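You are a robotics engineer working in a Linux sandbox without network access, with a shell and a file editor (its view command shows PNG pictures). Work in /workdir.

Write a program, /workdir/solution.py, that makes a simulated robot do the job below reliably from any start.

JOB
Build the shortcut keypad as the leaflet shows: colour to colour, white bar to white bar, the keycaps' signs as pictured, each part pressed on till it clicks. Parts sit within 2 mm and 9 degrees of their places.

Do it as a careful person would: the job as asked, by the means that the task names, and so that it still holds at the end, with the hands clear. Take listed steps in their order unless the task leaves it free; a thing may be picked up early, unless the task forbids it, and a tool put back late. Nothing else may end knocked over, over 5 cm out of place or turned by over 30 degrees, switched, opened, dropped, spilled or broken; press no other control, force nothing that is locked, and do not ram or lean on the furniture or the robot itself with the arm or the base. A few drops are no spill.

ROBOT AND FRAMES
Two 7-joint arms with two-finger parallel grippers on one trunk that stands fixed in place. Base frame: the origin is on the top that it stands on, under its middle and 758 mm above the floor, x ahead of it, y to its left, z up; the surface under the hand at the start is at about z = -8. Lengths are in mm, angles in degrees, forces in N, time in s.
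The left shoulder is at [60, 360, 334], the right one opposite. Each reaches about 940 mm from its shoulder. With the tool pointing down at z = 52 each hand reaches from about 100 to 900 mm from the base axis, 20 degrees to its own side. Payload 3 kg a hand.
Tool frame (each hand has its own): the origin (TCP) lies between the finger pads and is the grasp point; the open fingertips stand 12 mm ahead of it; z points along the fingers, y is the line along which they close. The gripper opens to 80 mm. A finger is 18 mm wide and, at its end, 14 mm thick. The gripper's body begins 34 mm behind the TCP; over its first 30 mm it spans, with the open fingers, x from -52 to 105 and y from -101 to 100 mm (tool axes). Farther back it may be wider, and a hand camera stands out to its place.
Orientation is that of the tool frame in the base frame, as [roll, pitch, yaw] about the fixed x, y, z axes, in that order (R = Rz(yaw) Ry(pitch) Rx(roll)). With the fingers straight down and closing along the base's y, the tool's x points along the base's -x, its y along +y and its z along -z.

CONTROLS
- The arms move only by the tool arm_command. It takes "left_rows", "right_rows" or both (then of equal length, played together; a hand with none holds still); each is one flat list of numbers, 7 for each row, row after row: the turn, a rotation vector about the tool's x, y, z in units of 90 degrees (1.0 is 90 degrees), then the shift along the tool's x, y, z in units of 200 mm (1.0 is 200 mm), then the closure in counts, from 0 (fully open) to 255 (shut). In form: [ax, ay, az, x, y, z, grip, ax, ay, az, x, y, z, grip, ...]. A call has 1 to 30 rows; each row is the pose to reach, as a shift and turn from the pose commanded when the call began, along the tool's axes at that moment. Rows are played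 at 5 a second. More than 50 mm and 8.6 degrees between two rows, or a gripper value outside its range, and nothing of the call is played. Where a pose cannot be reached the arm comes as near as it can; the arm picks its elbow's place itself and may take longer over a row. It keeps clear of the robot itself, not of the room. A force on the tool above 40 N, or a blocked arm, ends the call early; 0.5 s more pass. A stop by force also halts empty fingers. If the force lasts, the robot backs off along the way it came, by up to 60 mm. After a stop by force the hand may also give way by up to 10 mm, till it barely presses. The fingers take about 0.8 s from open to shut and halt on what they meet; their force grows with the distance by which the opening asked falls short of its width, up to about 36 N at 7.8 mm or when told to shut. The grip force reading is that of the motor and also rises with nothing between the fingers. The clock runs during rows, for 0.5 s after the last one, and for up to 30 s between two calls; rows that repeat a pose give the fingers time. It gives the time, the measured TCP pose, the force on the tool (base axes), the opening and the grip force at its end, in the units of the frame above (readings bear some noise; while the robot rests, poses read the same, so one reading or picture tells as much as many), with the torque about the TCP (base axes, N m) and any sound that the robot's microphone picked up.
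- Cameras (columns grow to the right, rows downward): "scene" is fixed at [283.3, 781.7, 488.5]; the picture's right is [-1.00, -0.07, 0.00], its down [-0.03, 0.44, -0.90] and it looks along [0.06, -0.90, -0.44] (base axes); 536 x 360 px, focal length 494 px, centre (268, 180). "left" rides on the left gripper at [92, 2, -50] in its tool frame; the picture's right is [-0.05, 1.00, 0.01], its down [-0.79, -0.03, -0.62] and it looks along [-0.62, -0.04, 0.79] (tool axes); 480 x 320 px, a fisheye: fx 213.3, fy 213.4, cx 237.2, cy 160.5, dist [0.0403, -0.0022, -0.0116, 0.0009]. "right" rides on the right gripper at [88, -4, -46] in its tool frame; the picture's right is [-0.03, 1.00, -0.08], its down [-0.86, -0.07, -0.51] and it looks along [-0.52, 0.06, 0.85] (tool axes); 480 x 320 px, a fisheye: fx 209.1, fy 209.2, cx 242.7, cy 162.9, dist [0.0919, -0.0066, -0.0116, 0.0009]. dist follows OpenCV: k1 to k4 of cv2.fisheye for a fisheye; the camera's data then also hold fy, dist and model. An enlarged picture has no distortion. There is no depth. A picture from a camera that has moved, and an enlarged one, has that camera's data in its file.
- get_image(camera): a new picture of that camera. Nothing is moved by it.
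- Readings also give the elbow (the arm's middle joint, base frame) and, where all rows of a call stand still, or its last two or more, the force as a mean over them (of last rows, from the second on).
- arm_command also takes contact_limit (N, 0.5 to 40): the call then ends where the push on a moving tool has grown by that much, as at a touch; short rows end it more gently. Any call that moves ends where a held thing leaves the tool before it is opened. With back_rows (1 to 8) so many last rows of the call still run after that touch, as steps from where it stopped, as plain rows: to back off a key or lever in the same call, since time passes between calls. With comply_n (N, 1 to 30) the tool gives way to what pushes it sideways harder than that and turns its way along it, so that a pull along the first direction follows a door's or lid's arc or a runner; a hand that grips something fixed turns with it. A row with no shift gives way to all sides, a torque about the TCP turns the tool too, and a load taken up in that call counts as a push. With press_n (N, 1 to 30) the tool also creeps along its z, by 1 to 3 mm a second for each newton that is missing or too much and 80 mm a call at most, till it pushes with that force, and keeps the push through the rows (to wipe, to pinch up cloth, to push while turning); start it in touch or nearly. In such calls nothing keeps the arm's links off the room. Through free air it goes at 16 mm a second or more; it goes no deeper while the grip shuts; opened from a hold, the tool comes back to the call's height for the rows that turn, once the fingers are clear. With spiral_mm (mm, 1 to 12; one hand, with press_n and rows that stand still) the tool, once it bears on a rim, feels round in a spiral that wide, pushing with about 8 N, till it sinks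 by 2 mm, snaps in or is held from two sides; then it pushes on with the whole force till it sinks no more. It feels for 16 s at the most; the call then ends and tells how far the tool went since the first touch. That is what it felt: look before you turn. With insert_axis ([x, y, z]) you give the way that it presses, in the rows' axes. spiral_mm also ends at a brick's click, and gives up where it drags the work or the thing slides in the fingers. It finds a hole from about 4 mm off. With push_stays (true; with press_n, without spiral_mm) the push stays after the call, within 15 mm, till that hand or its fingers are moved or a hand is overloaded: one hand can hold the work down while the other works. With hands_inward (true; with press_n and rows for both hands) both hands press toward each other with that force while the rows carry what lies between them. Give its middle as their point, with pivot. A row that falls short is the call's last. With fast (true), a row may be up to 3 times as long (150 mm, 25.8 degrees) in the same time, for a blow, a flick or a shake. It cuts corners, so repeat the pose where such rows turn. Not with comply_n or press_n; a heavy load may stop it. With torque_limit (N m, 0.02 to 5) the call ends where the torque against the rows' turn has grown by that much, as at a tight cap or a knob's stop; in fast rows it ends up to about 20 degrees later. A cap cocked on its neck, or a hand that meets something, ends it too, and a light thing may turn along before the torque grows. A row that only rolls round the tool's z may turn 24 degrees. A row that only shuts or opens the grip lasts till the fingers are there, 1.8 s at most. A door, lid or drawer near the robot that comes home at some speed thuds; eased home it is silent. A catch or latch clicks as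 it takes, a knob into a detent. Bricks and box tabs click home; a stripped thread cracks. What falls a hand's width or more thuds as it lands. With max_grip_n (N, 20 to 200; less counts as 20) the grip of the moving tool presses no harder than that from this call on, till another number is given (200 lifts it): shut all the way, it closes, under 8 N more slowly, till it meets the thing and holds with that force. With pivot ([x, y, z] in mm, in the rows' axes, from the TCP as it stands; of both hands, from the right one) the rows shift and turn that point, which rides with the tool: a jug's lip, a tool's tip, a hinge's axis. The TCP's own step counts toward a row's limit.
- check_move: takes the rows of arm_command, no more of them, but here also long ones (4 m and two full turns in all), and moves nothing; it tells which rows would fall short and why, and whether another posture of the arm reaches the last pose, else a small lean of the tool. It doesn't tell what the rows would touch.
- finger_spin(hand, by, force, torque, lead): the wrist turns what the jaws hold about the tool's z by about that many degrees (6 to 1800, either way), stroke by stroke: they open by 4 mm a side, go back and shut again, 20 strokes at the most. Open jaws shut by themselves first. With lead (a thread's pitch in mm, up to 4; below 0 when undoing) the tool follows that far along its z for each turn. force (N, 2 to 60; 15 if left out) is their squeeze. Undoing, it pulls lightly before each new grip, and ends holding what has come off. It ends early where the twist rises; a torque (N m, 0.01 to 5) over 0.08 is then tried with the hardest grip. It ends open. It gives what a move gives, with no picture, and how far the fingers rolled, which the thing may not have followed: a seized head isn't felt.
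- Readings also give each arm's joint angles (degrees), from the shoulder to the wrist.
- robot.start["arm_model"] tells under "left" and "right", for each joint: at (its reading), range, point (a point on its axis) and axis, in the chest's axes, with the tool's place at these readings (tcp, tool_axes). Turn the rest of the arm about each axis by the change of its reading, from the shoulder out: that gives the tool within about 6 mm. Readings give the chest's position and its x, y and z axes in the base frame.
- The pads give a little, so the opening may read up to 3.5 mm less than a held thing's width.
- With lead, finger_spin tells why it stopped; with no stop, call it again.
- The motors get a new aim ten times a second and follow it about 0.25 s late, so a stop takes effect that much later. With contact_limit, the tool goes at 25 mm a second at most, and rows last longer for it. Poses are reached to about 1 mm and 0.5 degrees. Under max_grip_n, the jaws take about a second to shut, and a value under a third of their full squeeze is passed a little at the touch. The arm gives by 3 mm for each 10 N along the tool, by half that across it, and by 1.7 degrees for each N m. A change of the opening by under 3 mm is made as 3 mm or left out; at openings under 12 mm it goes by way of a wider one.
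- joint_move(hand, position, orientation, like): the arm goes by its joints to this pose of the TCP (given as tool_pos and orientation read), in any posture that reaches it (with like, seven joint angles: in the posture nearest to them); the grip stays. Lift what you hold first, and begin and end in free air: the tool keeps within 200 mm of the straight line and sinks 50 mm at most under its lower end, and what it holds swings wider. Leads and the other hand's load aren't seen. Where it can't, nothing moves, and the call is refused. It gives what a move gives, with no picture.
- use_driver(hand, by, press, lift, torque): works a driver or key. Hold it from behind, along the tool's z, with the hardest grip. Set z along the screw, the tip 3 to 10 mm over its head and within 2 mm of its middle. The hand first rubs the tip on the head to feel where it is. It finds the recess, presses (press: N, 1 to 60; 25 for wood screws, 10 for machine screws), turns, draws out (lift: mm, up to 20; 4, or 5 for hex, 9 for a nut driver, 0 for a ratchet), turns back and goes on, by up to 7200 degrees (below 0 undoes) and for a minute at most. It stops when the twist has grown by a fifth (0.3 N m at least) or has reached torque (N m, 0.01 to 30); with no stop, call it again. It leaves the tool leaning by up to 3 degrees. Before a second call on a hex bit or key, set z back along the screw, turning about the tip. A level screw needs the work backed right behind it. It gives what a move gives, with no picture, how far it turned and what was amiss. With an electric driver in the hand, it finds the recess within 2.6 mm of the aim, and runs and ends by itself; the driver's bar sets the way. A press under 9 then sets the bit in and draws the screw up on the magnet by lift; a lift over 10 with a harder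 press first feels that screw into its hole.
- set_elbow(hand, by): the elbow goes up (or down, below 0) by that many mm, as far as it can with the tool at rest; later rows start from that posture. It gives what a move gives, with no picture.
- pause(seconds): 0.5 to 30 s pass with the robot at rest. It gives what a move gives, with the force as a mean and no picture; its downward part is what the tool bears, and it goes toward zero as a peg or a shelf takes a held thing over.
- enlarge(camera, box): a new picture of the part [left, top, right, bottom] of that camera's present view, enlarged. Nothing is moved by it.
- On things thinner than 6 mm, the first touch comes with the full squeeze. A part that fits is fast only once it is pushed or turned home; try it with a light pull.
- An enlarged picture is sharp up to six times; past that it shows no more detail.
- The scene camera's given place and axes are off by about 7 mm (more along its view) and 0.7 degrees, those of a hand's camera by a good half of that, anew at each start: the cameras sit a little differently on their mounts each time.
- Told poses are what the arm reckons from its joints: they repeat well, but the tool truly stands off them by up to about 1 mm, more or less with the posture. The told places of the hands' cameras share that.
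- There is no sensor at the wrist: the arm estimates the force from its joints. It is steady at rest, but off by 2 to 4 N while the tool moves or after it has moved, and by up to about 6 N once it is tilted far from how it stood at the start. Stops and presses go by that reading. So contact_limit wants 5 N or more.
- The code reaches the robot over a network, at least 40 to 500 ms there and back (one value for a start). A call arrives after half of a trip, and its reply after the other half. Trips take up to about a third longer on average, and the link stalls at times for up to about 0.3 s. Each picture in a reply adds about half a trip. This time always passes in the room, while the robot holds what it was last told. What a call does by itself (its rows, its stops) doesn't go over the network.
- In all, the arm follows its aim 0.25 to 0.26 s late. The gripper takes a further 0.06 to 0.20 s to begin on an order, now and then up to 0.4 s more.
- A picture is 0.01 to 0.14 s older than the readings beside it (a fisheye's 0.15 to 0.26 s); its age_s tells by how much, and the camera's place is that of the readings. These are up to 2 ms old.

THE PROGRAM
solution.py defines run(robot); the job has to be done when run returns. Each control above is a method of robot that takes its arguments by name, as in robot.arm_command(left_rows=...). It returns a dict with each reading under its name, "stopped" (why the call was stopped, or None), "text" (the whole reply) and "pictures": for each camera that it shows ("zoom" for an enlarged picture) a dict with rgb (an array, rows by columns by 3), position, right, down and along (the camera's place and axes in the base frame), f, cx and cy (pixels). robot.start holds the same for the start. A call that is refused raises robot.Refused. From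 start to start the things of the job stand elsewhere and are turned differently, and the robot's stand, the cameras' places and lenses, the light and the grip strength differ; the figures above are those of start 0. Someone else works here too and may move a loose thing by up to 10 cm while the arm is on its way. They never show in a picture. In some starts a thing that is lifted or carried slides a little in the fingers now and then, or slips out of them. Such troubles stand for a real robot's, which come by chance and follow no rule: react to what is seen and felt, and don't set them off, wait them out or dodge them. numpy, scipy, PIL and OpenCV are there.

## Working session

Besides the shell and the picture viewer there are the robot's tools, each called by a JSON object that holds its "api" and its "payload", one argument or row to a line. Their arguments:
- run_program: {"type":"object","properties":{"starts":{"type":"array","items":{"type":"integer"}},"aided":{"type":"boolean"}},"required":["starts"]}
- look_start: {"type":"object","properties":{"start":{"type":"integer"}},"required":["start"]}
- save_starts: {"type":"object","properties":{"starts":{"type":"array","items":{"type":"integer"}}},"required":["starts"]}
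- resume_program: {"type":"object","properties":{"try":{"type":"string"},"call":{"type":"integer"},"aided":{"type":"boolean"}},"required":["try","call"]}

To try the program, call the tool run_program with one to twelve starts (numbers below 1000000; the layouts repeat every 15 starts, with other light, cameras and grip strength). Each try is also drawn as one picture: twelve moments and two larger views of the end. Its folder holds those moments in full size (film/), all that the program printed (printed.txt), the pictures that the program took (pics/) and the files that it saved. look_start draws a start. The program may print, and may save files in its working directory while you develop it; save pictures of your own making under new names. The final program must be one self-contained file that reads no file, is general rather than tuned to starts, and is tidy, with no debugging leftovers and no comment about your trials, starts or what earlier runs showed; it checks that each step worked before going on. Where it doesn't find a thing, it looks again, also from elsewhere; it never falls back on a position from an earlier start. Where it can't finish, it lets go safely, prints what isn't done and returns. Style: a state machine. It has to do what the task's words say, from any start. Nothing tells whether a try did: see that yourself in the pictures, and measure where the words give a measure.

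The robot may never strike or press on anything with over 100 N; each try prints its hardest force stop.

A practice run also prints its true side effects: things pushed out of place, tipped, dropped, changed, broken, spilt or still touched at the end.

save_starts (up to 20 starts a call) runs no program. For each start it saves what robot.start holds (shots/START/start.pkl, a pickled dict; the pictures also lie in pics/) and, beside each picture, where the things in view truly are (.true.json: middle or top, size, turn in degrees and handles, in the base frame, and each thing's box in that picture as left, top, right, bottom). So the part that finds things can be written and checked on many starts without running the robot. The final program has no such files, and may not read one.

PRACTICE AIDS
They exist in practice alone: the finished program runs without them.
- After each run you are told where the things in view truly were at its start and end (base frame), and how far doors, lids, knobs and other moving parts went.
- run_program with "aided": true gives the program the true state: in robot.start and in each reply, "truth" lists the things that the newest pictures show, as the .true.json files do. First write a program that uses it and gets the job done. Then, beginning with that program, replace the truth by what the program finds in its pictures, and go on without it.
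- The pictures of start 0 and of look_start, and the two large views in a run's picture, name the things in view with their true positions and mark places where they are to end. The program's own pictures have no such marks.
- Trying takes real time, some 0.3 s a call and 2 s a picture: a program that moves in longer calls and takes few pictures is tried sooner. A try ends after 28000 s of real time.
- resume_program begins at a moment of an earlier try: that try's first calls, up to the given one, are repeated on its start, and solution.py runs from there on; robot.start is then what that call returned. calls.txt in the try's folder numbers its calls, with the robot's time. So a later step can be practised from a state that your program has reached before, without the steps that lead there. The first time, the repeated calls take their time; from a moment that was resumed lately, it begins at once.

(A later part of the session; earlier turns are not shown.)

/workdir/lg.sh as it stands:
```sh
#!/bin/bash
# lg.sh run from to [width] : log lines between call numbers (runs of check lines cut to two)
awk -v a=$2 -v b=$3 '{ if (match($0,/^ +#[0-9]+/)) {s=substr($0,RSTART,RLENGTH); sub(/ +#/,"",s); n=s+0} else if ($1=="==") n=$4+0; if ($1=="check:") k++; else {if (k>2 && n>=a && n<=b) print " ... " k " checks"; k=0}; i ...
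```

{"api": "run_program", "payload": {
  "starts": [156,160,162,163,164,165,166,167,168,169,170,171]
}}

```text
start 156: the program ran to its end; ended at 949 s after 700 calls; force stops 0; side effects: none; picture: runs/053_start156/film.png
truly, at the start (base frame, mm): keypad case middle [278.0, 112.0, 10.0], turned -169.0 degrees; red key switch middle [207.0, -164.0, 24.0], turned 147.0 degrees; red keycap middle [289.0, -127.0, 22.0], turned 156.0 degrees; green key switch middle [238.0, -135.0, 24.0], turned -64.0 degrees; green keycap middle [264.0, -181.0, 22.0], turned 44.0 degrees; yellow key switch middle [204.0, -96.0, 24.0], turned 79.0 degrees; yellow keycap middle [312.0, -205.0, 22.0], turned 29.0 degrees; blue key switch middle [258.0, -93.0, 24.0], turned 157.0 degrees; blue keycap middle [306.0, -171.0, 22.0], turned -61.0 degrees; orange key switch middle [207.0, -223.0, 24.0], turned 145.0 degrees; orange keycap middle [263.0, -227.0, 22.0], turned 95.0 degrees; purple key switch middle [202.0, -132.0, 24.0], turned 29.0 degrees; purple keycap middle [288.0, -72.0, 22.0], turned 102.0 degrees; volume knob middle [201.0, -257.0, 24.0], turned -30.0 degrees; volume knob middle [269.0, -259.0, 24.0], turned -159.0 degrees; display middle [319.0, -252.0, 24.0], turned 104.0 degrees
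truly, at the end (base frame, mm): keypad case middle [282.0, 112.0, 10.0], turned -168.0 degrees; red keycap middle [332.0, 118.0, 25.0], turned -78.0 degrees; green key switch middle [303.0, 112.0, 16.0], turned -169.0 degrees; green keycap middle [303.0, 112.0, 25.0], turned -168.0 degrees; yellow keycap middle [273.0, 106.0, 25.0], turned 12.0 degrees; blue key switch middle [324.0, 157.0, 16.0], turned -168.0 degrees; blue keycap middle [324.0, 157.0, 25.0], turned -165.0 degrees; orange keycap middle [294.0, 150.0, 25.0], turned -168.0 degrees; purple keycap middle [265.0, 144.0, 25.0], turned 102.0 degrees; volume knob middle [239.0, 74.0, 23.0], turned 12.0 degrees; volume knob middle [228.0, 127.0, 23.0], turned -142.0 degrees; display middle [310.0, 75.0, 15.0], turned -168.0 degrees; keypad leaflet middle [520.0, -28.0, 125.0], turned -91.0 degrees; keypad parts board middle [254.0, -174.0, 8.0], turned -91.0 degrees; laptop lid middle [313.0, 381.0, 10.0], turned to -0.0 degrees (shut 0.0, open 110.0); laptop middle [313.0, 381.0, 0.0], turned -87.0 degrees
truly, parts that move: laptop lid turns from 0 (shut) to 110 (open) degrees: -0 at the start, -0 to -0 on the way, -0 at the end
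[528] Setback in carry: stopped in row 6 (left hand): the held thing left the tool; the commanded pose is now the measured one
[700] The keypad is built.
['calibrate', 'survey', 'push:display', 'push:yellow switch', 'push:green switch', 'push:red switch', 'push:purple switch', 'set_down:orange switch', 'push:orange switch', 'push:blue switch', 'survey', 'set_down:blue keycap', 'set_down:blue keycap', 'push:blue keycap', 'push:knob'] pics 171 real 875

start 160: the program ran to its end; ended at 862 s after 598 calls; force stops 0; side effects: none; picture: runs/053_start160/film.png
truly, at the start (base frame, mm): keypad case middle [248.0, 107.0, 10.0], turned -1.0 degrees; red key switch middle [340.0, -54.0, 24.0], turned 53.0 degrees; red keycap middle [206.0, -82.0, 23.0], turned -54.0 degrees; green key switch middle [271.0, -91.0, 24.0], turned 126.0 degrees; green keycap middle [234.0, 5.0, 23.0], turned -122.0 degrees; yellow key switch middle [326.0, -148.0, 24.0], turned -100.0 degrees; yellow keycap middle [283.0, -57.0, 23.0], turned 98.0 degrees; blue key switch middle [203.0, -120.0, 24.0], turned -163.0 degrees; blue keycap middle [241.0, -149.0, 23.0], turned -41.0 degrees; orange key switch middle [347.0, -23.0, 24.0], turned -109.0 degrees; orange keycap middle [230.0, -51.0, 23.0], turned 88.0 degrees; purple key switch middle [296.0, 5.0, 24.0], turned -132.0 degrees; purple keycap middle [324.0, -90.0, 23.0], turned 172.0 degrees; volume knob middle [181.0, -172.0, 25.0], turned -25.0 degrees; volume knob middle [236.0, -184.0, 25.0], turned -33.0 degrees; display middle [307.0, -189.0, 24.0], turned 79.0 degrees
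truly, at the end (base frame, mm): keypad case middle [247.0, 109.0, 10.0], turned -1.0 degrees; red key switch middle [195.0, 114.0, 16.0], turned -1.0 degrees; red keycap middle [195.0, 114.0, 26.0], turned -91.0 degrees; green keycap middle [226.0, 114.0, 26.0], turned -1.0 degrees; yellow keycap middle [256.0, 113.0, 26.0], turned 179.0 degrees; blue keycap middle [194.0, 74.0, 26.0], turned -1.0 degrees; orange key switch middle [225.0, 73.0, 16.0], turned -1.0 degrees; orange keycap middle [225.0, 73.0, 26.0], turned 89.0 degrees; purple key switch middle [256.0, 73.0, 16.0], turned -1.0 degrees; purple keycap middle [256.0, 73.0, 26.0], turned 179.0 degrees; volume knob middle [297.0, 82.0, 24.0], turned 4.0 degrees; volume knob middle [298.0, 137.0, 24.0], turned 50.0 degrees; display middle [226.0, 153.0, 15.0], turned -1.0 degrees; keypad parts board middle [270.0, -95.0, 8.0], turned -101.0 degrees; keypad leaflet middle [541.0, 24.0, 117.0], turned -87.0 degrees
[598] The keypad is built.
['calibrate', 'survey', 'push:display', 'push:yellow switch', 'push:green switch', 'push:red switch', 'push:purple switch', 'push:orange switch', 'push:blue switch'] pics 158 real 782

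start 162: the program ran to its end; ended at 903 s after 762 calls; force stops 0; side effects: none; picture: runs/053_start162/film.png
truly, at the start (base frame, mm): keypad case middle [259.0, 300.0, 15.0], turned 136.0 degrees; red key switch middle [187.0, 59.0, 29.0], turned 83.0 degrees; red keycap middle [197.0, -61.0, 27.0], turned -114.0 degrees; green key switch middle [290.0, 138.0, 29.0], turned -69.0 degrees; green keycap middle [267.0, 15.0, 27.0], turned 8.0 degrees; yellow key switch middle [194.0, 122.0, 29.0], turned -11.0 degrees; yellow keycap middle [309.0, 33.0, 27.0], turned 46.0 degrees; blue key switch middle [294.0, 100.0, 29.0], turned 0.0 degrees; blue keycap middle [302.0, 69.0, 27.0], turned 99.0 degrees; orange key switch middle [245.0, 101.0, 29.0], turned 115.0 degrees; orange keycap middle [248.0, 60.0, 27.0], turned 162.0 degrees; purple key switch middle [204.0, -2.0, 29.0], turned -126.0 degrees; purple keycap middle [238.0, 134.0, 27.0], turned 139.0 degrees; volume knob middle [186.0, 92.0, 30.0], turned -166.0 degrees; volume knob middle [267.0, -42.0, 30.0], turned 1.0 degrees; display middle [321.0, -32.0, 29.0], turned 78.0 degrees
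truly, at the end (base frame, mm): keypad case middle [281.0, 288.0, 15.0], turned 124.0 degrees; red key switch middle [308.0, 242.0, 21.0], turned 124.0 degrees; red keycap middle [308.0, 242.0, 30.0], turned -56.0 degrees; green key switch middle [290.0, 268.0, 21.0], turned 124.0 degrees; green keycap middle [290.0, 268.0, 30.0], turned 124.0 degrees; yellow key switch middle [273.0, 294.0, 21.0], turned 124.0 degrees; yellow keycap middle [273.0, 294.0, 30.0], turned 125.0 degrees; blue key switch middle [341.0, 265.0, 21.0], turned 124.0 degrees; blue keycap middle [341.0, 265.0, 30.0], turned -56.0 degrees; orange key switch middle [324.0, 291.0, 21.0], turned 124.0 degrees; orange keycap middle [324.0, 291.0, 30.0], turned 34.0 degrees; purple key switch middle [306.0, 317.0, 21.0], turned 124.0 degrees; purple keycap middle [306.0, 317.0, 30.0], turned 124.0 degrees; volume knob middle [275.0, 346.0, 29.0], turned -100.0 degrees; volume knob middle [228.0, 314.0, 29.0], turned 67.0 degrees; display middle [257.0, 246.0, 20.0], turned 124.0 degrees
[762] The keypad is built.
['calibrate', 'find_case', 'find_case', 'survey', 'push:display', 'push:yellow switch', 'set_down:green switch', 'push:green switch', 'push:red switch', 'push:purple switch', 'push:orange switch', 'push:blue switch', 'push:orange keycap'] pics 170 real 891

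start 163: the program ran to its end; ended at 857 s after 645 calls; force stops 0; side effects: none; picture: runs/053_start163/film.png
truly, at the start (base frame, mm): keypad case middle [325.0, 126.0, 10.0], turned 5.0 degrees; red key switch middle [324.0, -64.0, 25.0], turned 121.0 degrees; red keycap middle [263.0, -1.0, 23.0], turned 163.0 degrees; green key switch middle [211.0, -117.0, 25.0], turned -33.0 degrees; green keycap middle [274.0, -81.0, 23.0], turned 42.0 degrees; yellow key switch middle [334.0, -14.0, 25.0], turned 24.0 degrees; yellow keycap middle [261.0, -42.0, 23.0], turned 167.0 degrees; blue key switch middle [216.0, -63.0, 25.0], turned -107.0 degrees; blue keycap middle [223.0, -20.0, 23.0], turned -133.0 degrees; orange key switch middle [313.0, -105.0, 25.0], turned 43.0 degrees; orange keycap middle [266.0, -116.0, 23.0], turned 68.0 degrees; purple key switch middle [209.0, 18.0, 25.0], turned 178.0 degrees; purple keycap middle [331.0, 21.0, 23.0], turned 21.0 degrees; volume knob middle [210.0, -153.0, 25.0], turned -170.0 degrees; volume knob middle [279.0, -160.0, 25.0], turned -137.0 degrees; display middle [340.0, -146.0, 25.0], turned 92.0 degrees
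truly, at the end (base frame, mm): keypad case middle [326.0, 126.0, 10.0], turned 4.0 degrees; red key switch middle [273.0, 126.0, 16.0], turned 4.0 degrees; red keycap middle [273.0, 126.0, 26.0], turned 94.0 degrees; green key switch middle [304.0, 128.0, 16.0], turned 4.0 degrees; green keycap middle [304.0, 128.0, 26.0], turned 4.0 degrees; yellow key switch middle [335.0, 131.0, 16.0], turned 4.0 degrees; yellow keycap middle [335.0, 131.0, 26.0], turned -175.0 degrees; blue keycap middle [276.0, 85.0, 26.0], turned -176.0 degrees; orange keycap middle [307.0, 87.0, 26.0], turned 4.0 degrees; purple keycap middle [338.0, 90.0, 26.0], turned 94.0 degrees; volume knob middle [375.0, 159.0, 24.0], turned -75.0 degrees; volume knob middle [379.0, 103.0, 24.0], turned -41.0 degrees; display middle [301.0, 169.0, 15.0], turned 4.0 degrees; keypad leaflet middle [515.0, -45.0, 131.0], turned -102.0 degrees; keypad parts board middle [265.0, -74.0, 9.0], turned -89.0 degrees; laptop lid middle [393.0, 406.0, 9.0], turned to -0.0 degrees (shut 0.0, open 110.0)
truly, parts that move: laptop lid turns from 0 (shut) to 110 (open) degrees: -0 at the start, -0 to -0 on the way, -0 at the end
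[476] Setback in approach: the purple keycap is not where it was
[645] The keypad is built.
['calibrate', 'survey', 'push:display', 'push:yellow switch', 'push:green switch', 'push:red switch', 'push:purple switch', 'push:orange switch', 'push:blue switch', 'survey'] pics 163 real 793

start 164: the program ran to its end; ended at 1115 s after 699 calls; force stops 1, the hardest at 46 N; side effects: none; picture: runs/053_start164/film.png
truly, at the start (base frame, mm): keypad case middle [187.0, 101.0, 11.0], turned -95.0 degrees; red key switch middle [200.0, -109.0, 26.0], turned 106.0 degrees; red keycap middle [293.0, -72.0, 24.0], turned 115.0 degrees; green key switch middle [182.0, -79.0, 26.0], turned -54.0 degrees; green keycap middle [244.0, -127.0, 24.0], turned -102.0 degrees; yellow key switch middle [192.0, -26.0, 26.0], turned 83.0 degrees; yellow keycap middle [286.0, -173.0, 24.0], turned -53.0 degrees; blue key switch middle [256.0, -81.0, 26.0], turned 135.0 degrees; blue keycap middle [298.0, -129.0, 24.0], turned 145.0 degrees; orange key switch middle [239.0, -46.0, 26.0], turned 5.0 degrees; orange keycap middle [312.0, -30.0, 24.0], turned -32.0 degrees; purple key switch middle [162.0, -175.0, 26.0], turned -89.0 degrees; purple keycap middle [229.0, -157.0, 24.0], turned 93.0 degrees; volume knob middle [203.0, -230.0, 27.0], turned -64.0 degrees; display middle [280.0, -220.0, 26.0], turned 84.0 degrees; pencil middle [515.0, -308.0, 76.0], turned -108.0 degrees
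truly, at the end (base frame, mm): keypad case middle [186.0, 101.0, 11.0], turned -94.0 degrees; red key switch middle [194.0, 153.0, 18.0], turned -94.0 degrees; red keycap middle [194.0, 153.0, 27.0], turned -4.0 degrees; green key switch middle [192.0, 122.0, 18.0], turned -94.0 degrees; green keycap middle [192.0, 122.0, 27.0], turned -94.0 degrees; yellow key switch middle [190.0, 91.0, 18.0], turned -94.0 degrees; yellow keycap middle [190.0, 91.0, 27.0], turned -93.0 degrees; blue key switch middle [153.0, 156.0, 18.0], turned -94.0 degrees; blue keycap middle [153.0, 156.0, 27.0], turned -93.0 degrees; orange key switch middle [151.0, 125.0, 18.0], turned -94.0 degrees; orange keycap middle [151.0, 125.0, 27.0], turned -93.0 degrees; purple key switch middle [149.0, 93.0, 18.0], turned -94.0 degrees; purple keycap middle [149.0, 93.0, 27.0], turned 86.0 degrees; volume knob middle [212.0, 47.0, 25.0], turned 116.0 degrees; volume knob middle [156.0, 51.0, 25.0], turned -67.0 degrees; display middle [232.0, 119.0, 16.0], turned -93.0 degrees
truly, parts that move: wide desk drawer slides from 0 (shut) to 340 (open) mm: 0 at the start, 0 to 0 on the way, 0 at the end; laptop lid turns from 0 (shut) to 110 (open) degrees: -0 at the start, -0 to -0 on the way, -0 at the end
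[699] The keypad is built.
['calibrate', 'survey', 'push:display', 'push:yellow switch', 'push:green switch', 'push:red switch', 'push:purple switch', 'push:orange switch', 'push:blue switch', 'calibrate'] pics 166 real 970

start 165: the program ran to its end; ended at 317 s after 243 calls; force stops 0; side effects: none; picture: runs/053_start165/film.png
truly, at the start (base frame, mm): keypad case middle [241.0, 143.0, 8.0], turned -107.0 degrees; red key switch middle [150.0, -74.0, 23.0], turned -109.0 degrees; red keycap middle [281.0, -14.0, 21.0], turned -119.0 degrees; green key switch middle [193.0, -131.0, 23.0], turned 162.0 degrees; green keycap middle [155.0, -26.0, 21.0], turned -110.0 degrees; yellow key switch middle [260.0, -55.0, 23.0], turned 73.0 degrees; yellow keycap middle [202.0, -90.0, 21.0], turned -6.0 degrees; blue key switch middle [132.0, -131.0, 23.0], turned 36.0 degrees; blue keycap middle [236.0, -111.0, 21.0], turned -83.0 degrees; orange key switch middle [168.0, 9.0, 23.0], turned 7.0 degrees; orange keycap middle [206.0, -48.0, 21.0], turned -53.0 degrees; purple key switch middle [223.0, -13.0, 23.0], turned 19.0 degrees; purple keycap middle [251.0, -152.0, 21.0], turned -170.0 degrees; volume knob middle [132.0, -166.0, 23.0], turned 83.0 degrees; volume knob middle [176.0, -199.0, 23.0], turned -13.0 degrees; display middle [242.0, -206.0, 22.0], turned 84.0 degrees
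truly, at the end (base frame, mm): keypad case middle [241.0, 143.0, 8.0], turned -107.0 degrees; red keycap middle [281.0, -14.0, 21.0], turned -119.0 degrees; green key switch middle [251.0, 163.0, 14.0], turned -107.0 degrees; green keycap middle [155.0, -27.0, 21.0], turned -110.0 degrees; yellow key switch middle [242.0, 133.0, 14.0], turned -107.0 degrees; yellow keycap middle [202.0, -90.0, 21.0], turned -6.0 degrees; volume knob middle [132.0, -166.0, 23.0], turned 83.0 degrees; volume knob middle [176.0, -199.0, 23.0], turned -13.0 degrees; display middle [289.0, 151.0, 13.0], turned -107.0 degrees; laptop lid middle [394.0, 395.0, 7.0], turned to -0.0 degrees (shut 0.0, open 110.0); laptop middle [394.0, 395.0, -2.0], turned -100.0 degrees; keypad parts board middle [195.0, -103.0, 6.0], turned -103.0 degrees; keypad leaflet middle [568.0, -15.0, 118.0], turned -109.0 degrees; eraser middle [581.0, 334.0, -3.0], turned -110.0 degrees
truly, parts that move: laptop lid turns from 0 (shut) to 110 (open) degrees: -0 at the start, -0 to -0 on the way, -0 at the end
[176] Setback in carry: stopped in row 15 (left hand): the held thing left the tool; the commanded pose is now the measured one
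[210] Setback in approach: stopped in row 1 (left hand): the arm was blocked (arm near the robot's body); the commanded pose is now the measured one
[214] Setback in approach: stopped in row 1 (left hand): the arm was blocked (arm near the robot's body); the commanded pose is now the measured one
[218] Setback in approach: stopped in row 1 (left hand): the arm was blocked (arm near the robot's body); the commanded pose is now the measured one
[222] Setback in change_arm: stopped in row 1 (left hand): the arm was blocked (arm near the robot's body); the commanded pose is now the measured one
[226] Setback in change_arm: stopped in row 1 (left hand): the arm was blocked (arm near the robot's body); the commanded pose is now the measured one
[230] Setback in change_arm: stopped in row 1 (left hand): the arm was blocked (arm near the robot's body); the commanded pose is now the measured one
[234] Setback in change_arm: stopped in row 1 (left hand): the arm was blocked (arm near the robot's body); the commanded pose is now the measured one
[238] Setback in change_arm: stopped in row 1 (left hand): the arm was blocked (arm near the robot's body); the commanded pose is now the measured one
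[243] Setback in finish: stopped in row 1 (left hand): the arm was blocked (arm near the robot's body); the commanded pose is now the measured one
[243] Not fitted: red switch, purple switch, orange switch, blue switch, yellow keycap, green keycap, red keycap, purple keycap, orange keycap, blue keycap, knob, knob
['calibrate', 'survey', 'push:display', 'push:yellow switch', 'survey', 'push:green switch'] pics 54 real 310

start 166: the program ran to its end; ended at 951 s after 736 calls; force stops 1, the hardest at 43 N; side effects: none; picture: runs/053_start166/film.png
truly, at the start (base frame, mm): keypad case middle [321.0, -156.0, 6.0], turned 20.0 degrees; red key switch middle [341.0, -360.0, 21.0], turned 16.0 degrees; red keycap middle [396.0, -362.0, 19.0], turned -97.0 degrees; green key switch middle [354.0, -411.0, 21.0], turned -8.0 degrees; green keycap middle [343.0, -321.0, 19.0], turned 154.0 degrees; yellow key switch middle [385.0, -315.0, 21.0], turned 143.0 degrees; yellow keycap middle [332.0, -452.0, 19.0], turned 9.0 degrees; blue key switch middle [415.0, -388.0, 21.0], turned 40.0 degrees; blue keycap middle [432.0, -417.0, 19.0], turned 1.0 degrees; orange key switch middle [382.0, -431.0, 21.0], turned 39.0 degrees; orange keycap middle [289.0, -376.0, 19.0], turned -13.0 degrees; purple key switch middle [285.0, -345.0, 21.0], turned 8.0 degrees; purple keycap middle [319.0, -399.0, 19.0], turned -16.0 degrees; volume knob middle [316.0, -510.0, 21.0], turned 77.0 degrees; volume knob middle [394.0, -488.0, 21.0], turned 37.0 degrees; display middle [432.0, -472.0, 21.0], turned 107.0 degrees
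truly, at the end (base frame, mm): keypad case middle [319.0, -156.0, 6.0], turned 19.0 degrees; red keycap middle [269.0, -170.0, 22.0], turned 19.0 degrees; green keycap middle [298.0, -160.0, 22.0], turned 19.0 degrees; yellow keycap middle [327.0, -150.0, 22.0], turned 19.0 degrees; blue key switch middle [282.0, -208.0, 13.0], turned 19.0 degrees; blue keycap middle [282.0, -208.0, 22.0], turned -161.0 degrees; orange keycap middle [311.0, -198.0, 22.0], turned -71.0 degrees; purple keycap middle [340.0, -188.0, 22.0], turned 19.0 degrees; volume knob middle [358.0, -112.0, 20.0], turned 126.0 degrees; volume knob middle [376.0, -165.0, 20.0], turned 57.0 degrees; display middle [285.0, -122.0, 11.0], turned 19.0 degrees; keypad leaflet middle [598.0, -207.0, 116.0], turned -73.0 degrees; eraser middle [469.0, 84.0, -3.0], turned -66.0 degrees; laptop lid middle [269.0, 111.0, 6.0], turned to -0.0 degrees (shut 0.0, open 110.0); keypad parts board middle [355.0, -406.0, 5.0], turned -73.0 degrees; laptop middle [269.0, 111.0, -3.0], turned -75.0 degrees
truly, parts that move: laptop lid turns from 0 (shut) to 110 (open) degrees: -0 at the start, -0 to -0 on the way, -0 at the end
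[577] Setback in carry: stopped in row 9 (right hand): the arm was blocked (arm near the robot's body); the commanded pose is now the measured one
[736] The keypad is built.
['calibrate', 'survey', 'push:display', 'push:yellow switch', 'push:red switch', 'calibrate', 'push:purple switch', 'push:orange switch', 'set_down:blue switch', 'set_down:orange keycap'] pics 163 real 836

start 167: the program ran to its end; ended at 771 s after 625 calls; force stops 0; side effects: none; picture: runs/053_start167/film.png
truly, at the start (base frame, mm): keypad case middle [318.0, 139.0, 8.0], turned 113.0 degrees; red keycap middle [347.0, -78.0, 21.0], turned -24.0 degrees; green key switch middle [348.0, -38.0, 23.0], turned 23.0 degrees; orange key switch middle [348.0, 5.0, 23.0], turned -41.0 degrees; volume knob middle [325.0, -134.0, 23.0], turned -12.0 degrees; display middle [333.0, -177.0, 22.0], turned 86.0 degrees; pencil middle [586.0, -281.0, 69.0], turned 79.0 degrees; pencil middle [588.0, -315.0, 69.0], turned -101.0 degrees; pen pot middle [587.0, -298.0, 41.0], turned -94.0 degrees; keypad leaflet middle [588.0, 61.0, 118.0], turned -90.0 degrees; desk lamp middle [517.0, -482.0, 220.0], turned -149.0 degrees; eraser middle [580.0, 351.0, 3.0], turned -91.0 degrees; notebook cover middle [363.0, -345.0, 9.0], turned to -0.0 degrees (shut 0.0, open 170.0); leather notebook middle [364.0, -344.0, 0.0], turned -105.0 degrees; pen middle [660.0, 461.0, -2.0], turned -12.0 degrees; desk lamp switch middle [514.0, -568.0, 14.0], slid to -0.0 (shut 0.0, open 2.0)
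truly, at the end (base frame, mm): keypad case middle [317.0, 140.0, 8.0], turned 113.0 degrees; red keycap middle [334.0, 92.0, 24.0], turned -68.0 degrees; green key switch middle [322.0, 120.0, 14.0], turned 113.0 degrees; orange key switch middle [358.0, 135.0, 14.0], turned 113.0 degrees; volume knob middle [322.0, 197.0, 22.0], turned 131.0 degrees; volume knob middle [272.0, 175.0, 22.0], turned -94.0 degrees; display middle [286.0, 105.0, 13.0], turned 113.0 degrees; keypad leaflet middle [588.0, 61.0, 118.0], turned -90.0 degrees; keypad parts board middle [286.0, -89.0, 7.0], turned -94.0 degrees; eraser middle [580.0, 351.0, 3.0], turned -91.0 degrees; laptop lid middle [354.0, 450.0, 8.0], turned to -0.0 degrees (shut 0.0, open 110.0); laptop middle [354.0, 450.0, -1.0], turned -90.0 degrees
truly, parts that move: notebook cover turns from 0 (shut) to 170 (open) degrees: -0 at the start, -0 to -0 on the way, -0 at the end; desk lamp switch slides from 0 (shut) to 2 (open) mm: -0 at the start, -0 to -0 on the way, -0 at the end; right mouse button slides from 0 (shut) to 1 (open) mm: -0 at the start, -0 to -0 on the way, -0 at the end; scroll wheel turns from 0 (shut) to 360 (open) degrees: 0 at the start, 0 to 0 on the way, 0 at the end; left mouse button slides from 0 (shut) to 1 (open) mm: -0 at the start, -0 to -0 on the way, -0 at the end; laptop lid turns from 0 (shut) to 110 (open) degrees: -0 at the start, -0 to -0 on the way, -0 at the end; wide desk drawer slides from 0 (shut) to 340 (open) mm: 0 at the start, 0 to 0 on the way, 0 at the end
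[510] Setback in approach: the blue keycap is not where it was
[625] The keypad is built.
['calibrate', 'survey', 'push:display', 'push:yellow switch', 'push:green switch', 'push:red switch', 'push:purple switch', 'push:orange switch', 'push:blue switch', 'survey'] pics 159 real 742

start 168: the program ran to its end; ended at 965 s after 805 calls; force stops 0; side effects: none; picture: runs/053_start168/film.png
truly, at the start (base frame, mm): keypad case middle [260.0, -185.0, 9.0], turned 100.0 degrees; red key switch middle [308.0, -315.0, 24.0], turned 5.0 degrees; red keycap middle [418.0, -397.0, 22.0], turned -143.0 degrees; green key switch middle [371.0, -310.0, 24.0], turned 130.0 degrees; green keycap middle [451.0, -412.0, 22.0], turned -77.0 degrees; yellow key switch middle [335.0, -412.0, 24.0], turned -157.0 degrees; yellow keycap middle [430.0, -291.0, 22.0], turned 135.0 degrees; blue key switch middle [325.0, -371.0, 24.0], turned -46.0 degrees; blue keycap middle [386.0, -432.0, 22.0], turned 132.0 degrees; orange key switch middle [332.0, -442.0, 24.0], turned 86.0 degrees; orange keycap middle [370.0, -344.0, 22.0], turned 88.0 degrees; purple key switch middle [434.0, -343.0, 24.0], turned -159.0 degrees; purple keycap middle [379.0, -376.0, 22.0], turned 100.0 degrees; volume knob middle [339.0, -476.0, 24.0], turned -39.0 degrees; volume knob middle [405.0, -480.0, 24.0], turned -166.0 degrees; display middle [447.0, -469.0, 23.0], turned 100.0 degrees
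truly, at the end (base frame, mm): keypad case middle [259.0, -185.0, 9.0], turned 100.0 degrees; red key switch middle [264.0, -238.0, 15.0], turned 100.0 degrees; red keycap middle [264.0, -238.0, 25.0], turned 10.0 degrees; green key switch middle [259.0, -207.0, 15.0], turned 100.0 degrees; green keycap middle [259.0, -207.0, 25.0], turned 100.0 degrees; yellow keycap middle [253.0, -176.0, 25.0], turned -80.0 degrees; blue key switch middle [304.0, -230.0, 15.0], turned 100.0 degrees; blue keycap middle [304.0, -230.0, 25.0], turned 100.0 degrees; orange keycap middle [299.0, -200.0, 25.0], turned 100.0 degrees; purple key switch middle [293.0, -169.0, 15.0], turned 100.0 degrees; purple keycap middle [293.0, -169.0, 25.0], turned 100.0 degrees; volume knob middle [221.0, -140.0, 23.0], turned 31.0 degrees; volume knob middle [276.0, -130.0, 23.0], turned -95.0 degrees; display middle [219.0, -214.0, 14.0], turned 100.0 degrees; keypad leaflet middle [581.0, -218.0, 133.0], turned -78.0 degrees; keypad parts board middle [379.0, -392.0, 7.0], turned -80.0 degrees
[805] The keypad is built.
['calibrate', 'survey', 'set_down:display', 'calibrate', 'push:display', 'push:yellow switch', 'push:green switch', 'push:red switch', 'set_down:purple switch', 'push:purple switch', 'push:orange switch', 'push:blue switch', 'set_down:green keycap'] pics 170 real 871

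start 169: the program ran to its end; ended at 755 s after 613 calls; force stops 0; side effects: none; picture: runs/053_start169/film.png
truly, at the start (base frame, mm): keypad case middle [246.0, 77.0, 16.0], turned -30.0 degrees; red key switch middle [337.0, -120.0, 30.0], turned 122.0 degrees; red keycap middle [229.0, -126.0, 28.0], turned -67.0 degrees; green key switch middle [242.0, -164.0, 30.0], turned -176.0 degrees; green keycap middle [241.0, -203.0, 28.0], turned -124.0 degrees; yellow key switch middle [279.0, -119.0, 30.0], turned -158.0 degrees; yellow keycap middle [322.0, -154.0, 28.0], turned 65.0 degrees; blue key switch middle [322.0, -210.0, 30.0], turned -85.0 degrees; blue keycap middle [269.0, -72.0, 28.0], turned 61.0 degrees; orange key switch middle [336.0, -86.0, 30.0], turned 22.0 degrees; orange keycap middle [273.0, -157.0, 28.0], turned -115.0 degrees; purple key switch middle [274.0, -213.0, 30.0], turned 179.0 degrees; purple keycap middle [226.0, -74.0, 28.0], turned -91.0 degrees; volume knob middle [218.0, -259.0, 31.0], turned 32.0 degrees; volume knob middle [301.0, -244.0, 31.0], turned 48.0 degrees; display middle [346.0, -249.0, 30.0], turned 92.0 degrees
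truly, at the end (base frame, mm): keypad case middle [245.0, 77.0, 16.0], turned -29.0 degrees; red key switch middle [202.0, 106.0, 22.0], turned -29.0 degrees; red keycap middle [202.0, 106.0, 31.0], turned -119.0 degrees; green key switch middle [229.0, 91.0, 22.0], turned -29.0 degrees; green keycap middle [229.0, 91.0, 31.0], turned -29.0 degrees; yellow key switch middle [256.0, 76.0, 22.0], turned -29.0 degrees; yellow keycap middle [256.0, 76.0, 31.0], turned -29.0 degrees; blue key switch middle [182.0, 71.0, 22.0], turned -29.0 degrees; blue keycap middle [182.0, 71.0, 31.0], turned -29.0 degrees; orange key switch middle [209.0, 56.0, 22.0], turned -30.0 degrees; orange keycap middle [209.0, 56.0, 31.0], turned -30.0 degrees; purple key switch middle [236.0, 40.0, 22.0], turned -29.0 degrees; purple keycap middle [236.0, 40.0, 31.0], turned -29.0 degrees; volume knob middle [277.0, 29.0, 30.0], turned 62.0 degrees; volume knob middle [304.0, 77.0, 30.0], turned 109.0 degrees; display middle [248.0, 125.0, 21.0], turned -29.0 degrees
[411] Setback in approach: the red keycap is not where it was
[613] The keypad is built.
['calibrate', 'survey', 'push:display', 'push:yellow switch', 'push:green switch', 'push:red switch', 'push:purple switch', 'push:blue switch', 'survey'] pics 160 real 742

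start 170: the program ran to its end; ended at 930 s after 691 calls; force stops 0; side effects: none; picture: runs/053_start170/film.png
truly, at the start (base frame, mm): keypad case middle [258.0, 177.0, 14.0], turned -107.0 degrees; red key switch middle [238.0, -47.0, 29.0], turned 45.0 degrees; red keycap middle [341.0, -19.0, 27.0], turned 15.0 degrees; green key switch middle [244.0, -79.0, 29.0], turned 34.0 degrees; green keycap middle [310.0, -42.0, 27.0], turned -118.0 degrees; yellow key switch middle [311.0, 5.0, 29.0], turned 115.0 degrees; yellow keycap middle [350.0, -102.0, 27.0], turned -172.0 degrees; blue key switch middle [271.0, 63.0, 29.0], turned 57.0 degrees; blue keycap middle [297.0, -94.0, 27.0], turned -96.0 degrees; orange key switch middle [321.0, 42.0, 29.0], turned -139.0 degrees; orange keycap middle [347.0, -69.0, 27.0], turned 94.0 degrees; purple key switch middle [247.0, 0.0, 29.0], turned 152.0 degrees; purple keycap middle [370.0, 26.0, 27.0], turned 126.0 degrees; volume knob middle [227.0, -144.0, 29.0], turned 171.0 degrees; volume knob middle [286.0, -136.0, 29.0], turned -16.0 degrees; display middle [318.0, -156.0, 29.0], turned 76.0 degrees
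truly, at the end (base frame, mm): keypad case middle [258.0, 177.0, 14.0], turned -107.0 degrees; red key switch middle [277.0, 227.0, 20.0], turned -107.0 degrees; red keycap middle [277.0, 227.0, 30.0], turned 73.0 degrees; green key switch middle [268.0, 197.0, 20.0], turned -107.0 degrees; green keycap middle [268.0, 197.0, 30.0], turned -107.0 degrees; yellow key switch middle [259.0, 167.0, 20.0], turned -107.0 degrees; yellow keycap middle [259.0, 167.0, 30.0], turned -107.0 degrees; blue key switch middle [238.0, 239.0, 20.0], turned -107.0 degrees; blue keycap middle [238.0, 239.0, 30.0], turned -107.0 degrees; orange key switch middle [228.0, 209.0, 20.0], turned -107.0 degrees; orange keycap middle [228.0, 209.0, 30.0], turned 73.0 degrees; purple key switch middle [219.0, 179.0, 20.0], turned -107.0 degrees; purple keycap middle [219.0, 179.0, 30.0], turned -107.0 degrees; volume knob middle [216.0, 135.0, 28.0], turned -118.0 degrees; volume knob middle [271.0, 119.0, 28.0], turned 88.0 degrees; display middle [307.0, 185.0, 19.0], turned -107.0 degrees
[691] The keypad is built.
['calibrate', 'survey', 'push:display', 'push:yellow switch', 'push:green switch', 'push:red switch', 'push:purple switch', 'push:orange switch', 'push:blue switch', 'push:knob', 'push:knob'] pics 165 real 889

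start 171: the program ran to its end; ended at 685 s after 605 calls; force stops 0; side effects: none; picture: runs/053_start171/film.png
truly, at the start (base frame, mm): keypad case middle [278.0, 112.0, 10.0], turned -169.0 degrees; red key switch middle [207.0, -164.0, 24.0], turned 147.0 degrees; red keycap middle [289.0, -127.0, 22.0], turned 156.0 degrees; green key switch middle [238.0, -135.0, 24.0], turned -64.0 degrees; green keycap middle [264.0, -181.0, 22.0], turned 44.0 degrees; yellow key switch middle [204.0, -96.0, 24.0], turned 79.0 degrees; yellow keycap middle [312.0, -205.0, 22.0], turned 29.0 degrees; blue key switch middle [258.0, -93.0, 24.0], turned 157.0 degrees; blue keycap middle [306.0, -171.0, 22.0], turned -61.0 degrees; orange key switch middle [207.0, -223.0, 24.0], turned 145.0 degrees; orange keycap middle [263.0, -227.0, 22.0], turned 95.0 degrees; purple key switch middle [202.0, -132.0, 24.0], turned 29.0 degrees; purple keycap middle [288.0, -73.0, 22.0], turned 102.0 degrees; volume knob middle [201.0, -257.0, 24.0], turned -30.0 degrees; volume knob middle [269.0, -259.0, 24.0], turned -159.0 degrees; display middle [319.0, -252.0, 24.0], turned 104.0 degrees
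truly, at the end (base frame, mm): keypad case middle [278.0, 115.0, 10.0], turned -169.0 degrees; red keycap middle [328.0, 120.0, 25.0], turned -79.0 degrees; green key switch middle [299.0, 115.0, 16.0], turned -168.0 degrees; green keycap middle [299.0, 115.0, 25.0], turned -169.0 degrees; yellow keycap middle [270.0, 109.0, 25.0], turned 11.0 degrees; blue key switch middle [321.0, 159.0, 16.0], turned -169.0 degrees; blue keycap middle [321.0, 159.0, 25.0], turned 11.0 degrees; orange keycap middle [292.0, 153.0, 25.0], turned -170.0 degrees; purple keycap middle [262.0, 148.0, 25.0], turned 100.0 degrees; volume knob middle [225.0, 131.0, 23.0], turned 11.0 degrees; volume knob middle [235.0, 78.0, 23.0], turned -148.0 degrees; display middle [306.0, 77.0, 15.0], turned -169.0 degrees; keypad leaflet middle [520.0, -28.0, 125.0], turned -91.0 degrees; keypad parts board middle [254.0, -174.0, 8.0], turned -91.0 degrees; laptop lid middle [313.0, 381.0, 10.0], turned to -0.0 degrees (shut 0.0, open 110.0); laptop middle [313.0, 381.0, 0.0], turned -87.0 degrees
truly, parts that move: laptop lid turns from 0 (shut) to 110 (open) degrees: -0 at the start, -0 to -0 on the way, -0 at the end
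[605] The keypad is built.
['calibrate', 'survey', 'push:display', 'push:yellow switch', 'push:green switch', 'push:red switch', 'push:purple switch', 'set_down:orange switch', 'push:blue switch'] pics 157 real 678
```

```bash
cd /workdir && ./lg.sh 053_start165 170 226 330; echo ------; ./lg.sh 053_start166 568 590 330
```

```text
 #171 3r [193.5, -131.0, 48.9] Fz -0.7 gap 24.1 
 CENTRE 0.6 [ 193.56 -131.06 33.81] calls 1 first [0.44 0.56] left [-0.06 0.06]
 #172 10r {'contact_limit': 8} [193.3, -131.6, 33.7] Fz -0.6 gap 24.1 
 #173 2r [193.3, -131.6, 33.8] Fz -0.5 gap 14.3 
 #174 3r [193.4, -131.4, 56.2] Fz -0.8 gap 14.3 
== carry call 174 t=248 real=270 left green switch
 #176 15r [251.3, 162.0, 54.5] Fz 0.1 gap 12.0 ['stopped in row 15 (left hand): the held thing left the tool; the commanded pose is now the measured one'] [ 81 5 -22 173 43 3 -91]
!! Setback in carry: stopped in row 15 (left hand): the held thing left the tool; the commanded pose is now the measured one
== recover call 176 t=252 real=273 left green switch
 #177 2r [251.1, 162.1, 56.2] Fz -0.1 gap 12.0 
== survey call 177 t=253 real=273 left green switch
 #180 6r [303.0, 108.6, 107.3] Fz -1.4 gap 12.0 
 #181 joint_move [ 50 -3 -4 165 0 18 -62] [106.0, 314.8, 654.1] 
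 #184 17r [285.8, 173.2, 311.2] Fz -0.7 gap 80.1 
 find_loose v47 green switch q=0.91 [251.12 163.87 11.4 ][ -0. -0. -106.4] d [ 3.62 0.66 -3.94][ -0. -0. -106.4] hue 0.00 tilt 0 under -0.3
 PART display True [289.36 151.28 5.51][ -0. -0. -106.7]
 PART yellow switch True [242.04 132.76 6.72][ -0. -0. -106.7]
 PART green switch True [251.12 163.87 11.4 ][ -0. -0. -106.4]
 PART red switch True [150.43 -73.62 15.34][ -0. -0. -108.4]
 PART purple switch True [223.23 -12.11 15.34][ 0. 0. 19.2]
 PART orange switch True [167.64 9.39 15.34][0. 0. 7.2]
 PART blue switch True [ 133.05 -130. 15.34][ 0. 0. 36.3]
 PART yellow keycap True [202.11 -89.1 15.35][ 0. 0. -5.9]
 PART green keycap True [155.32 -25.98 15.35][ -0. -0. -109.5]
 PART red keycap True [281.7 -12.75 15.35][ 0. 0. -29.3]
 PART purple keycap True [ 251.69 -150.38 15.35][ 0. 0. 10.3]
 PART orange keycap True [206.28 -46.85 15.35][ 0. 0. -52.9]
 PART blue keycap True [ 236.24 -110.2 15.35][ 0. 0. -82.8]
 PART knob True [ 133.37 -165.63 15.34][0. 0. 0.]
 PART knob True [ 177.18 -198.62 15.34][ 0. 0. -0.]
== approach call 186 t=263 real=279 left green switch
 PLAN cost 3.0 left yaw 0 rest None grasp 0/0 twist -16 radius 274 hand 99 fingers [24.35 4.71]
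 #189 17r [238.4, 116.5, 97.7] Fz -0.9 gap 24.6 [ 51 -7 3 174 0 14 -52]
 #190 joint_move [110 -14 -68 171 -43 19 -24] [146.9, 375.9, 648.0] 
 find_loose v48 green switch q=0.98 [251.01 163.42 8.31][ -0. -0. -106.6] d [ 0.46 0.02 -3.09][ 0. 0. -0.2] hue 0.00 tilt 0 under -3.4
 #193 5r [250.5, 163.5, 48.4] Fz -0.5 gap 24.6 [ -86 -9 150 170 64 5 -106]
 #194 joint_move [ -4 9 32 170 -66 6 -13] [181.9, 325.1, 635.1] 
 find_loose v49 green switch q=0.99 [251.04 163.06 8.06][ -0. -0. -106.6] d [ 0.34 0.13 -0.26][ 0. 0. -0.] hue 0.00 tilt 0 under -3.6
 find v50 case q=0.95 [251.22 163.09 11.86][ 0. 0. -106.6] d [-0.36 0.08 0.15][-0. 0. 0.] 
 STAND green switch 1.29 [ 0.08 -0.16 1.22][0. 0. 0.]
== check call 196 t=282 real=290 left green switch
 find v51 case q=0.96 [251.21 163.08 11.79][ 0. 0. -106.7] d [ 0.01 -0.01 0.09][ 0. 0. -0.] 
 settle v52 green switch q=0.56 [251.47 164.59 7.95][ -0. 0. -106.9] d [-1.52 -0.17 1.14][-0. -0. -0.2] hue 0.00 tilt 0 under -3.8
 settle v52 green switch q=1.00 [251.07 163.23 8.04][ -0. -0. -106.7] d [-0.1 -0.17 0.44][ 0. -0. 0.] hue 0.00 tilt 0 under -3.7
 settle v52 green switch q=1.00 [251.07 163.24 8.05][ -0. -0. -106.6] d [-0.11 -0.17 -0.35][ 0. -0. 0.] hue 0.00 tilt 0 under -3.7
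 settle v52 green switch q=0.61 [250.8 162.27 8.4 ][ 0. -0. -106.6] d [ 0.9 -0.15 -0.8 ][0. 0. 0.1] hue 0.00 tilt 0 under -3.3
 settle v52 green switch q=0.61 [250.46 161.11 8.34][ 0. -0. -106.4] d [ 2.1 -0.15 -1.66][ 0. -0. 0.3] hue 0.00 tilt 0 under -3.4
 settle v52 green switch q=0.46 [250.23 160.34 8.51][ 0. -0. -106.5] d [ 2.91 -0.14 -2.29][ 0. -0. 0.2] hue 0.00 tilt 0 under -3.2
 STAND green switch 1.15 [-0.1 -0.17 1.24][ 0. -0. 0.]
== push call 198 t=282 real=292 left green switch
 #199 3r [255.5, 162.1, 43.0] Fz 0.6 gap 0.0 
 #200 2r [255.4, 162.0, 43.0] Fz 0.6 gap 0.0 
 #201 10r [255.1, 161.8, 34.7] Fz 9.3 gap 0.0 
 #202 4r [255.5, 161.9, 33.6] Fz 13.1 gap 0.0 ['heard: snap'] 
 #203 5r [255.1, 162.0, 34.7] Fz -0.1 gap 0.0 
 #204 3r [254.8, 162.3, 55.9] Fz 0.0 gap 0.0 
 #205 2r [254.9, 162.2, 55.9] Fz 0.0 gap 30.0 
== check call 205 t=296 real=298 left green switch
 find v53 case q=0.96 [251.2 163.03 11.49][ 0. 0. -106.7] d [ 0.06 0.01 -0.21][0. 0. 0.] 
 settle v54 green switch q=1.00 [251.18 162.97 6.57][ -0. -0. -106.8] d [ 0.06 -0.01 -0.05][-0. -0. -0.2] hue 0.00 tilt 0 under -5.1
 settle v54 green switch q=1.00 [251.18 162.99 6.59][ -0. -0. -106.8] d [ 0.04 -0.01 -0.84][ 0. -0. -0.2] hue 0.00 tilt 0 under -5.1
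 settle v54 green switch q=0.58 [250.85 161.71 7.04][ 0. 0. -106.2] d [ 1.36 0.04 -1.18][0. 0. 0.4] hue 0.00 tilt 0 under -4.7
 settle v54 green switch q=0.56 [250.58 160.85 6.93][ 0. -0. -106.6] d [ 2.26 0.03 -2.09][0. 0. 0.] hue 0.00 tilt 0 under -4.8
 settle v54 green switch q=0.58 [250.48 160.53 7.13][ 0. -0. -107.1] d [ 2.6 0.03 -2.7 ][ 0. -0. -0.4] hue 0.00 tilt 0 under -4.6
 settle v54 green switch q=0.40 [250.78 161.41 9.13][ -0. 0. -107.] d [ 1.67 0.06 -1.5 ][-0. -0. -0.4] hue 0.00 tilt 0 under -2.6
 STAND green switch 0.0 [ 0.06 -0.01 -0.05][-0. -0. -0.2]
== approach call 207 t=296 real=300 left red switch
 PLAN cost 0.3 left yaw 0 rest None grasp 0/0 twist 15 radius 443 hand 99 fingers [24.35 19.59]
 #210 6r [254.9, 162.2, 56.0] Fz 0.2 gap 24.1 ["stopped in row 1 (left hand): the arm was blocked (arm near the robot's body); the commanded pose is now the m"] [ 5 5 27 173 -44 4 -30]
!! Setback in approach: stopped in row 1 (left hand): the arm was blocked (arm near the robot's body); the commanded pose is now the measured one
== recover call 210 t=298 real=300 left red switch
 #211 2r [254.9, 162.2, 56.8] Fz -0.8 gap 24.1 
== approach call 211 t=299 real=301 left red switch
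 PLAN cost 2.0 left yaw 0 rest None grasp 0/12 twist 15 radius 442 hand 99 fingers [24.35 19.74]
 #214 6r [254.9, 162.2, 56.8] Fz -0.7 gap 24.1 ["stopped in row 1 (left hand): the arm was blocked (arm near the robot's body); the commanded pose is now the m"] [ 4 4 29 173 -42 4 -32]
!! Setback in approach: stopped in row 1 (left hand): the arm was blocked (arm near the robot's body); the commanded pose is now the measured one
== recover call 214 t=300 real=302 left red switch
 #215 2r [254.9, 162.2, 56.8] Fz -0.8 gap 24.1 
== approach call 215 t=302 real=302 left red switch
 PLAN cost 3.9 left yaw 0 rest None grasp 0/-12 twist 15 radius 444 hand 99 fingers [24.35 19.67]
 #218 6r [254.9, 162.2, 56.8] Fz -0.8 gap 24.1 ["stopped in row 1 (left hand): the arm was blocked (arm near the robot's body); the commanded pose is now the m"] [ 4 4 29 173 -42 4 -32]
!! Setback in approach: stopped in row 1 (left hand): the arm was blocked (arm near the robot's body); the commanded pose is now the measured one
== recover call 218 t=303 real=303 left red switch
 #219 2r [254.9, 162.2, 56.8] Fz -0.8 gap 24.1 
== change_arm call 219 t=304 real=303 left red switch
 #222 6r [254.9, 162.2, 56.8] Fz -0.7 gap 24.1 ["stopped in row 1 (left hand): the arm was blocked (arm near the robot's body); the commanded pose is now the m"] 
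!! Setback in change_arm: stopped in row 1 (left hand): the arm was blocked (arm near the robot's body); the commanded pose is now the measured one
== recover call 222 t=305 real=304 left red switch
 #223 2r [254.9, 162.2, 56.8] Fz -0.7 gap 24.1 
== change_arm call 223 t=306 real=305 left red switch
 #226 6r [254.9, 162.2, 56.8] Fz -0.7 gap 24.1 ["stopped in row 1 (left hand): the arm was blocked (arm near the robot's body); the commanded pose is now the m"] 
!! Setback in change_arm: stopped in row 1 (left hand): the arm was blocked (arm near the robot's body); the commanded pose is now the measured one
== recover call 226 t=307 real=305 left red switch
------
 #569 4r [295.4, -376.4, 47.1] Fz -0.5 gap 26.6 
 find_loose v131 orange keycap q=0.97 [ 289.78 -375.84 13.88][ 0. 0. -12.2] d [ 0.14 -0.21 -0. ][ 0. 0. -0.5] hue 0.02 tilt 0 under 3.6
== grip call 570 t=748 real=656 right orange keycap
 #572 3r [295.1, -377.4, 47.7] Fz 0.0 gap 26.6 
 CENTRE 0.6 [ 295.17 -377. 28.68] calls 1 first [0.23 0.6 ] left [-0.07 -0.4 ]
 #573 10r {'contact_limit': 8} [295.0, -377.6, 28.1] Fz 2.3 gap 26.6 
 #574 2r [294.8, -377.5, 28.1] Fz 2.0 gap 16.0 
 #575 4r [294.8, -377.5, 55.4] Fz -0.3 gap 16.0 
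== carry call 575 t=756 real=660 right orange keycap
 #577 22r [299.0, -310.0, 52.5] Fz 0.0 gap 15.8 ["stopped in row 9 (right hand): the arm was blocked (arm near the robot's body); the commanded pose is now the "] [-26 3 27 172 -85 13 -27]
!! Setback in carry: stopped in row 9 (right hand): the arm was blocked (arm near the robot's body); the commanded pose is now the measured one
== recover call 577 t=759 real=662 right orange keycap
 #578 2r [299.1, -310.5, 55.4] Fz -0.5 gap 15.8 
== set_down call 578 t=761 real=663 right orange keycap
 #580 8r [367.4, -433.7, 44.4] Fz 1.0 gap 15.8 [ -38 13 12 158 -110 7 -52]
 #581 10r {'contact_limit': 8} [367.5, -433.6, 28.2] Fz 1.0 gap 15.8 [ -39 17 14 156 -116 9 -46]
 #582 2r [367.5, -433.6, 28.1] Fz 1.0 gap 25.9 
 #583 4r [367.8, -433.7, 55.4] Fz 0.0 gap 25.9 
== approach call 583 t=769 real=668 right orange keycap
 PLAN cost 0.0 right yaw 270 rest None grasp -37/0 twist -24 radius 312 hand 99 fingers [32.37 13.9 ]
 #586 19r [413.4, -422.8, 97.4] Fz -0.2 gap 31.9 [-32 0 22 164 -1 16 -18]
 find_loose v132 orange keycap q=0.96 [ 363.93 -429.62 13.89][ 0. 0. -45.4] d [-0.11 -0.24 -0.08][ 0.2 0.1 -0.3] hue 0.04 tilt 0 under 3.6
 #589 6r [363.8, -429.0, 47.3] Fz 1.6 gap 31.9 [-26 9 6 169 -23 3 -4]
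 find_loose v133 orange keycap q=0.97 [ 364.7 -429.68 13.88][ 0. 0. -45.7] d [ 0.58 0.51 -0.01][ 0. 0. -0.2] hue 0.03 tilt 0 under 3.6
== grip call 590 t=776 real=672 right orange keycap
```

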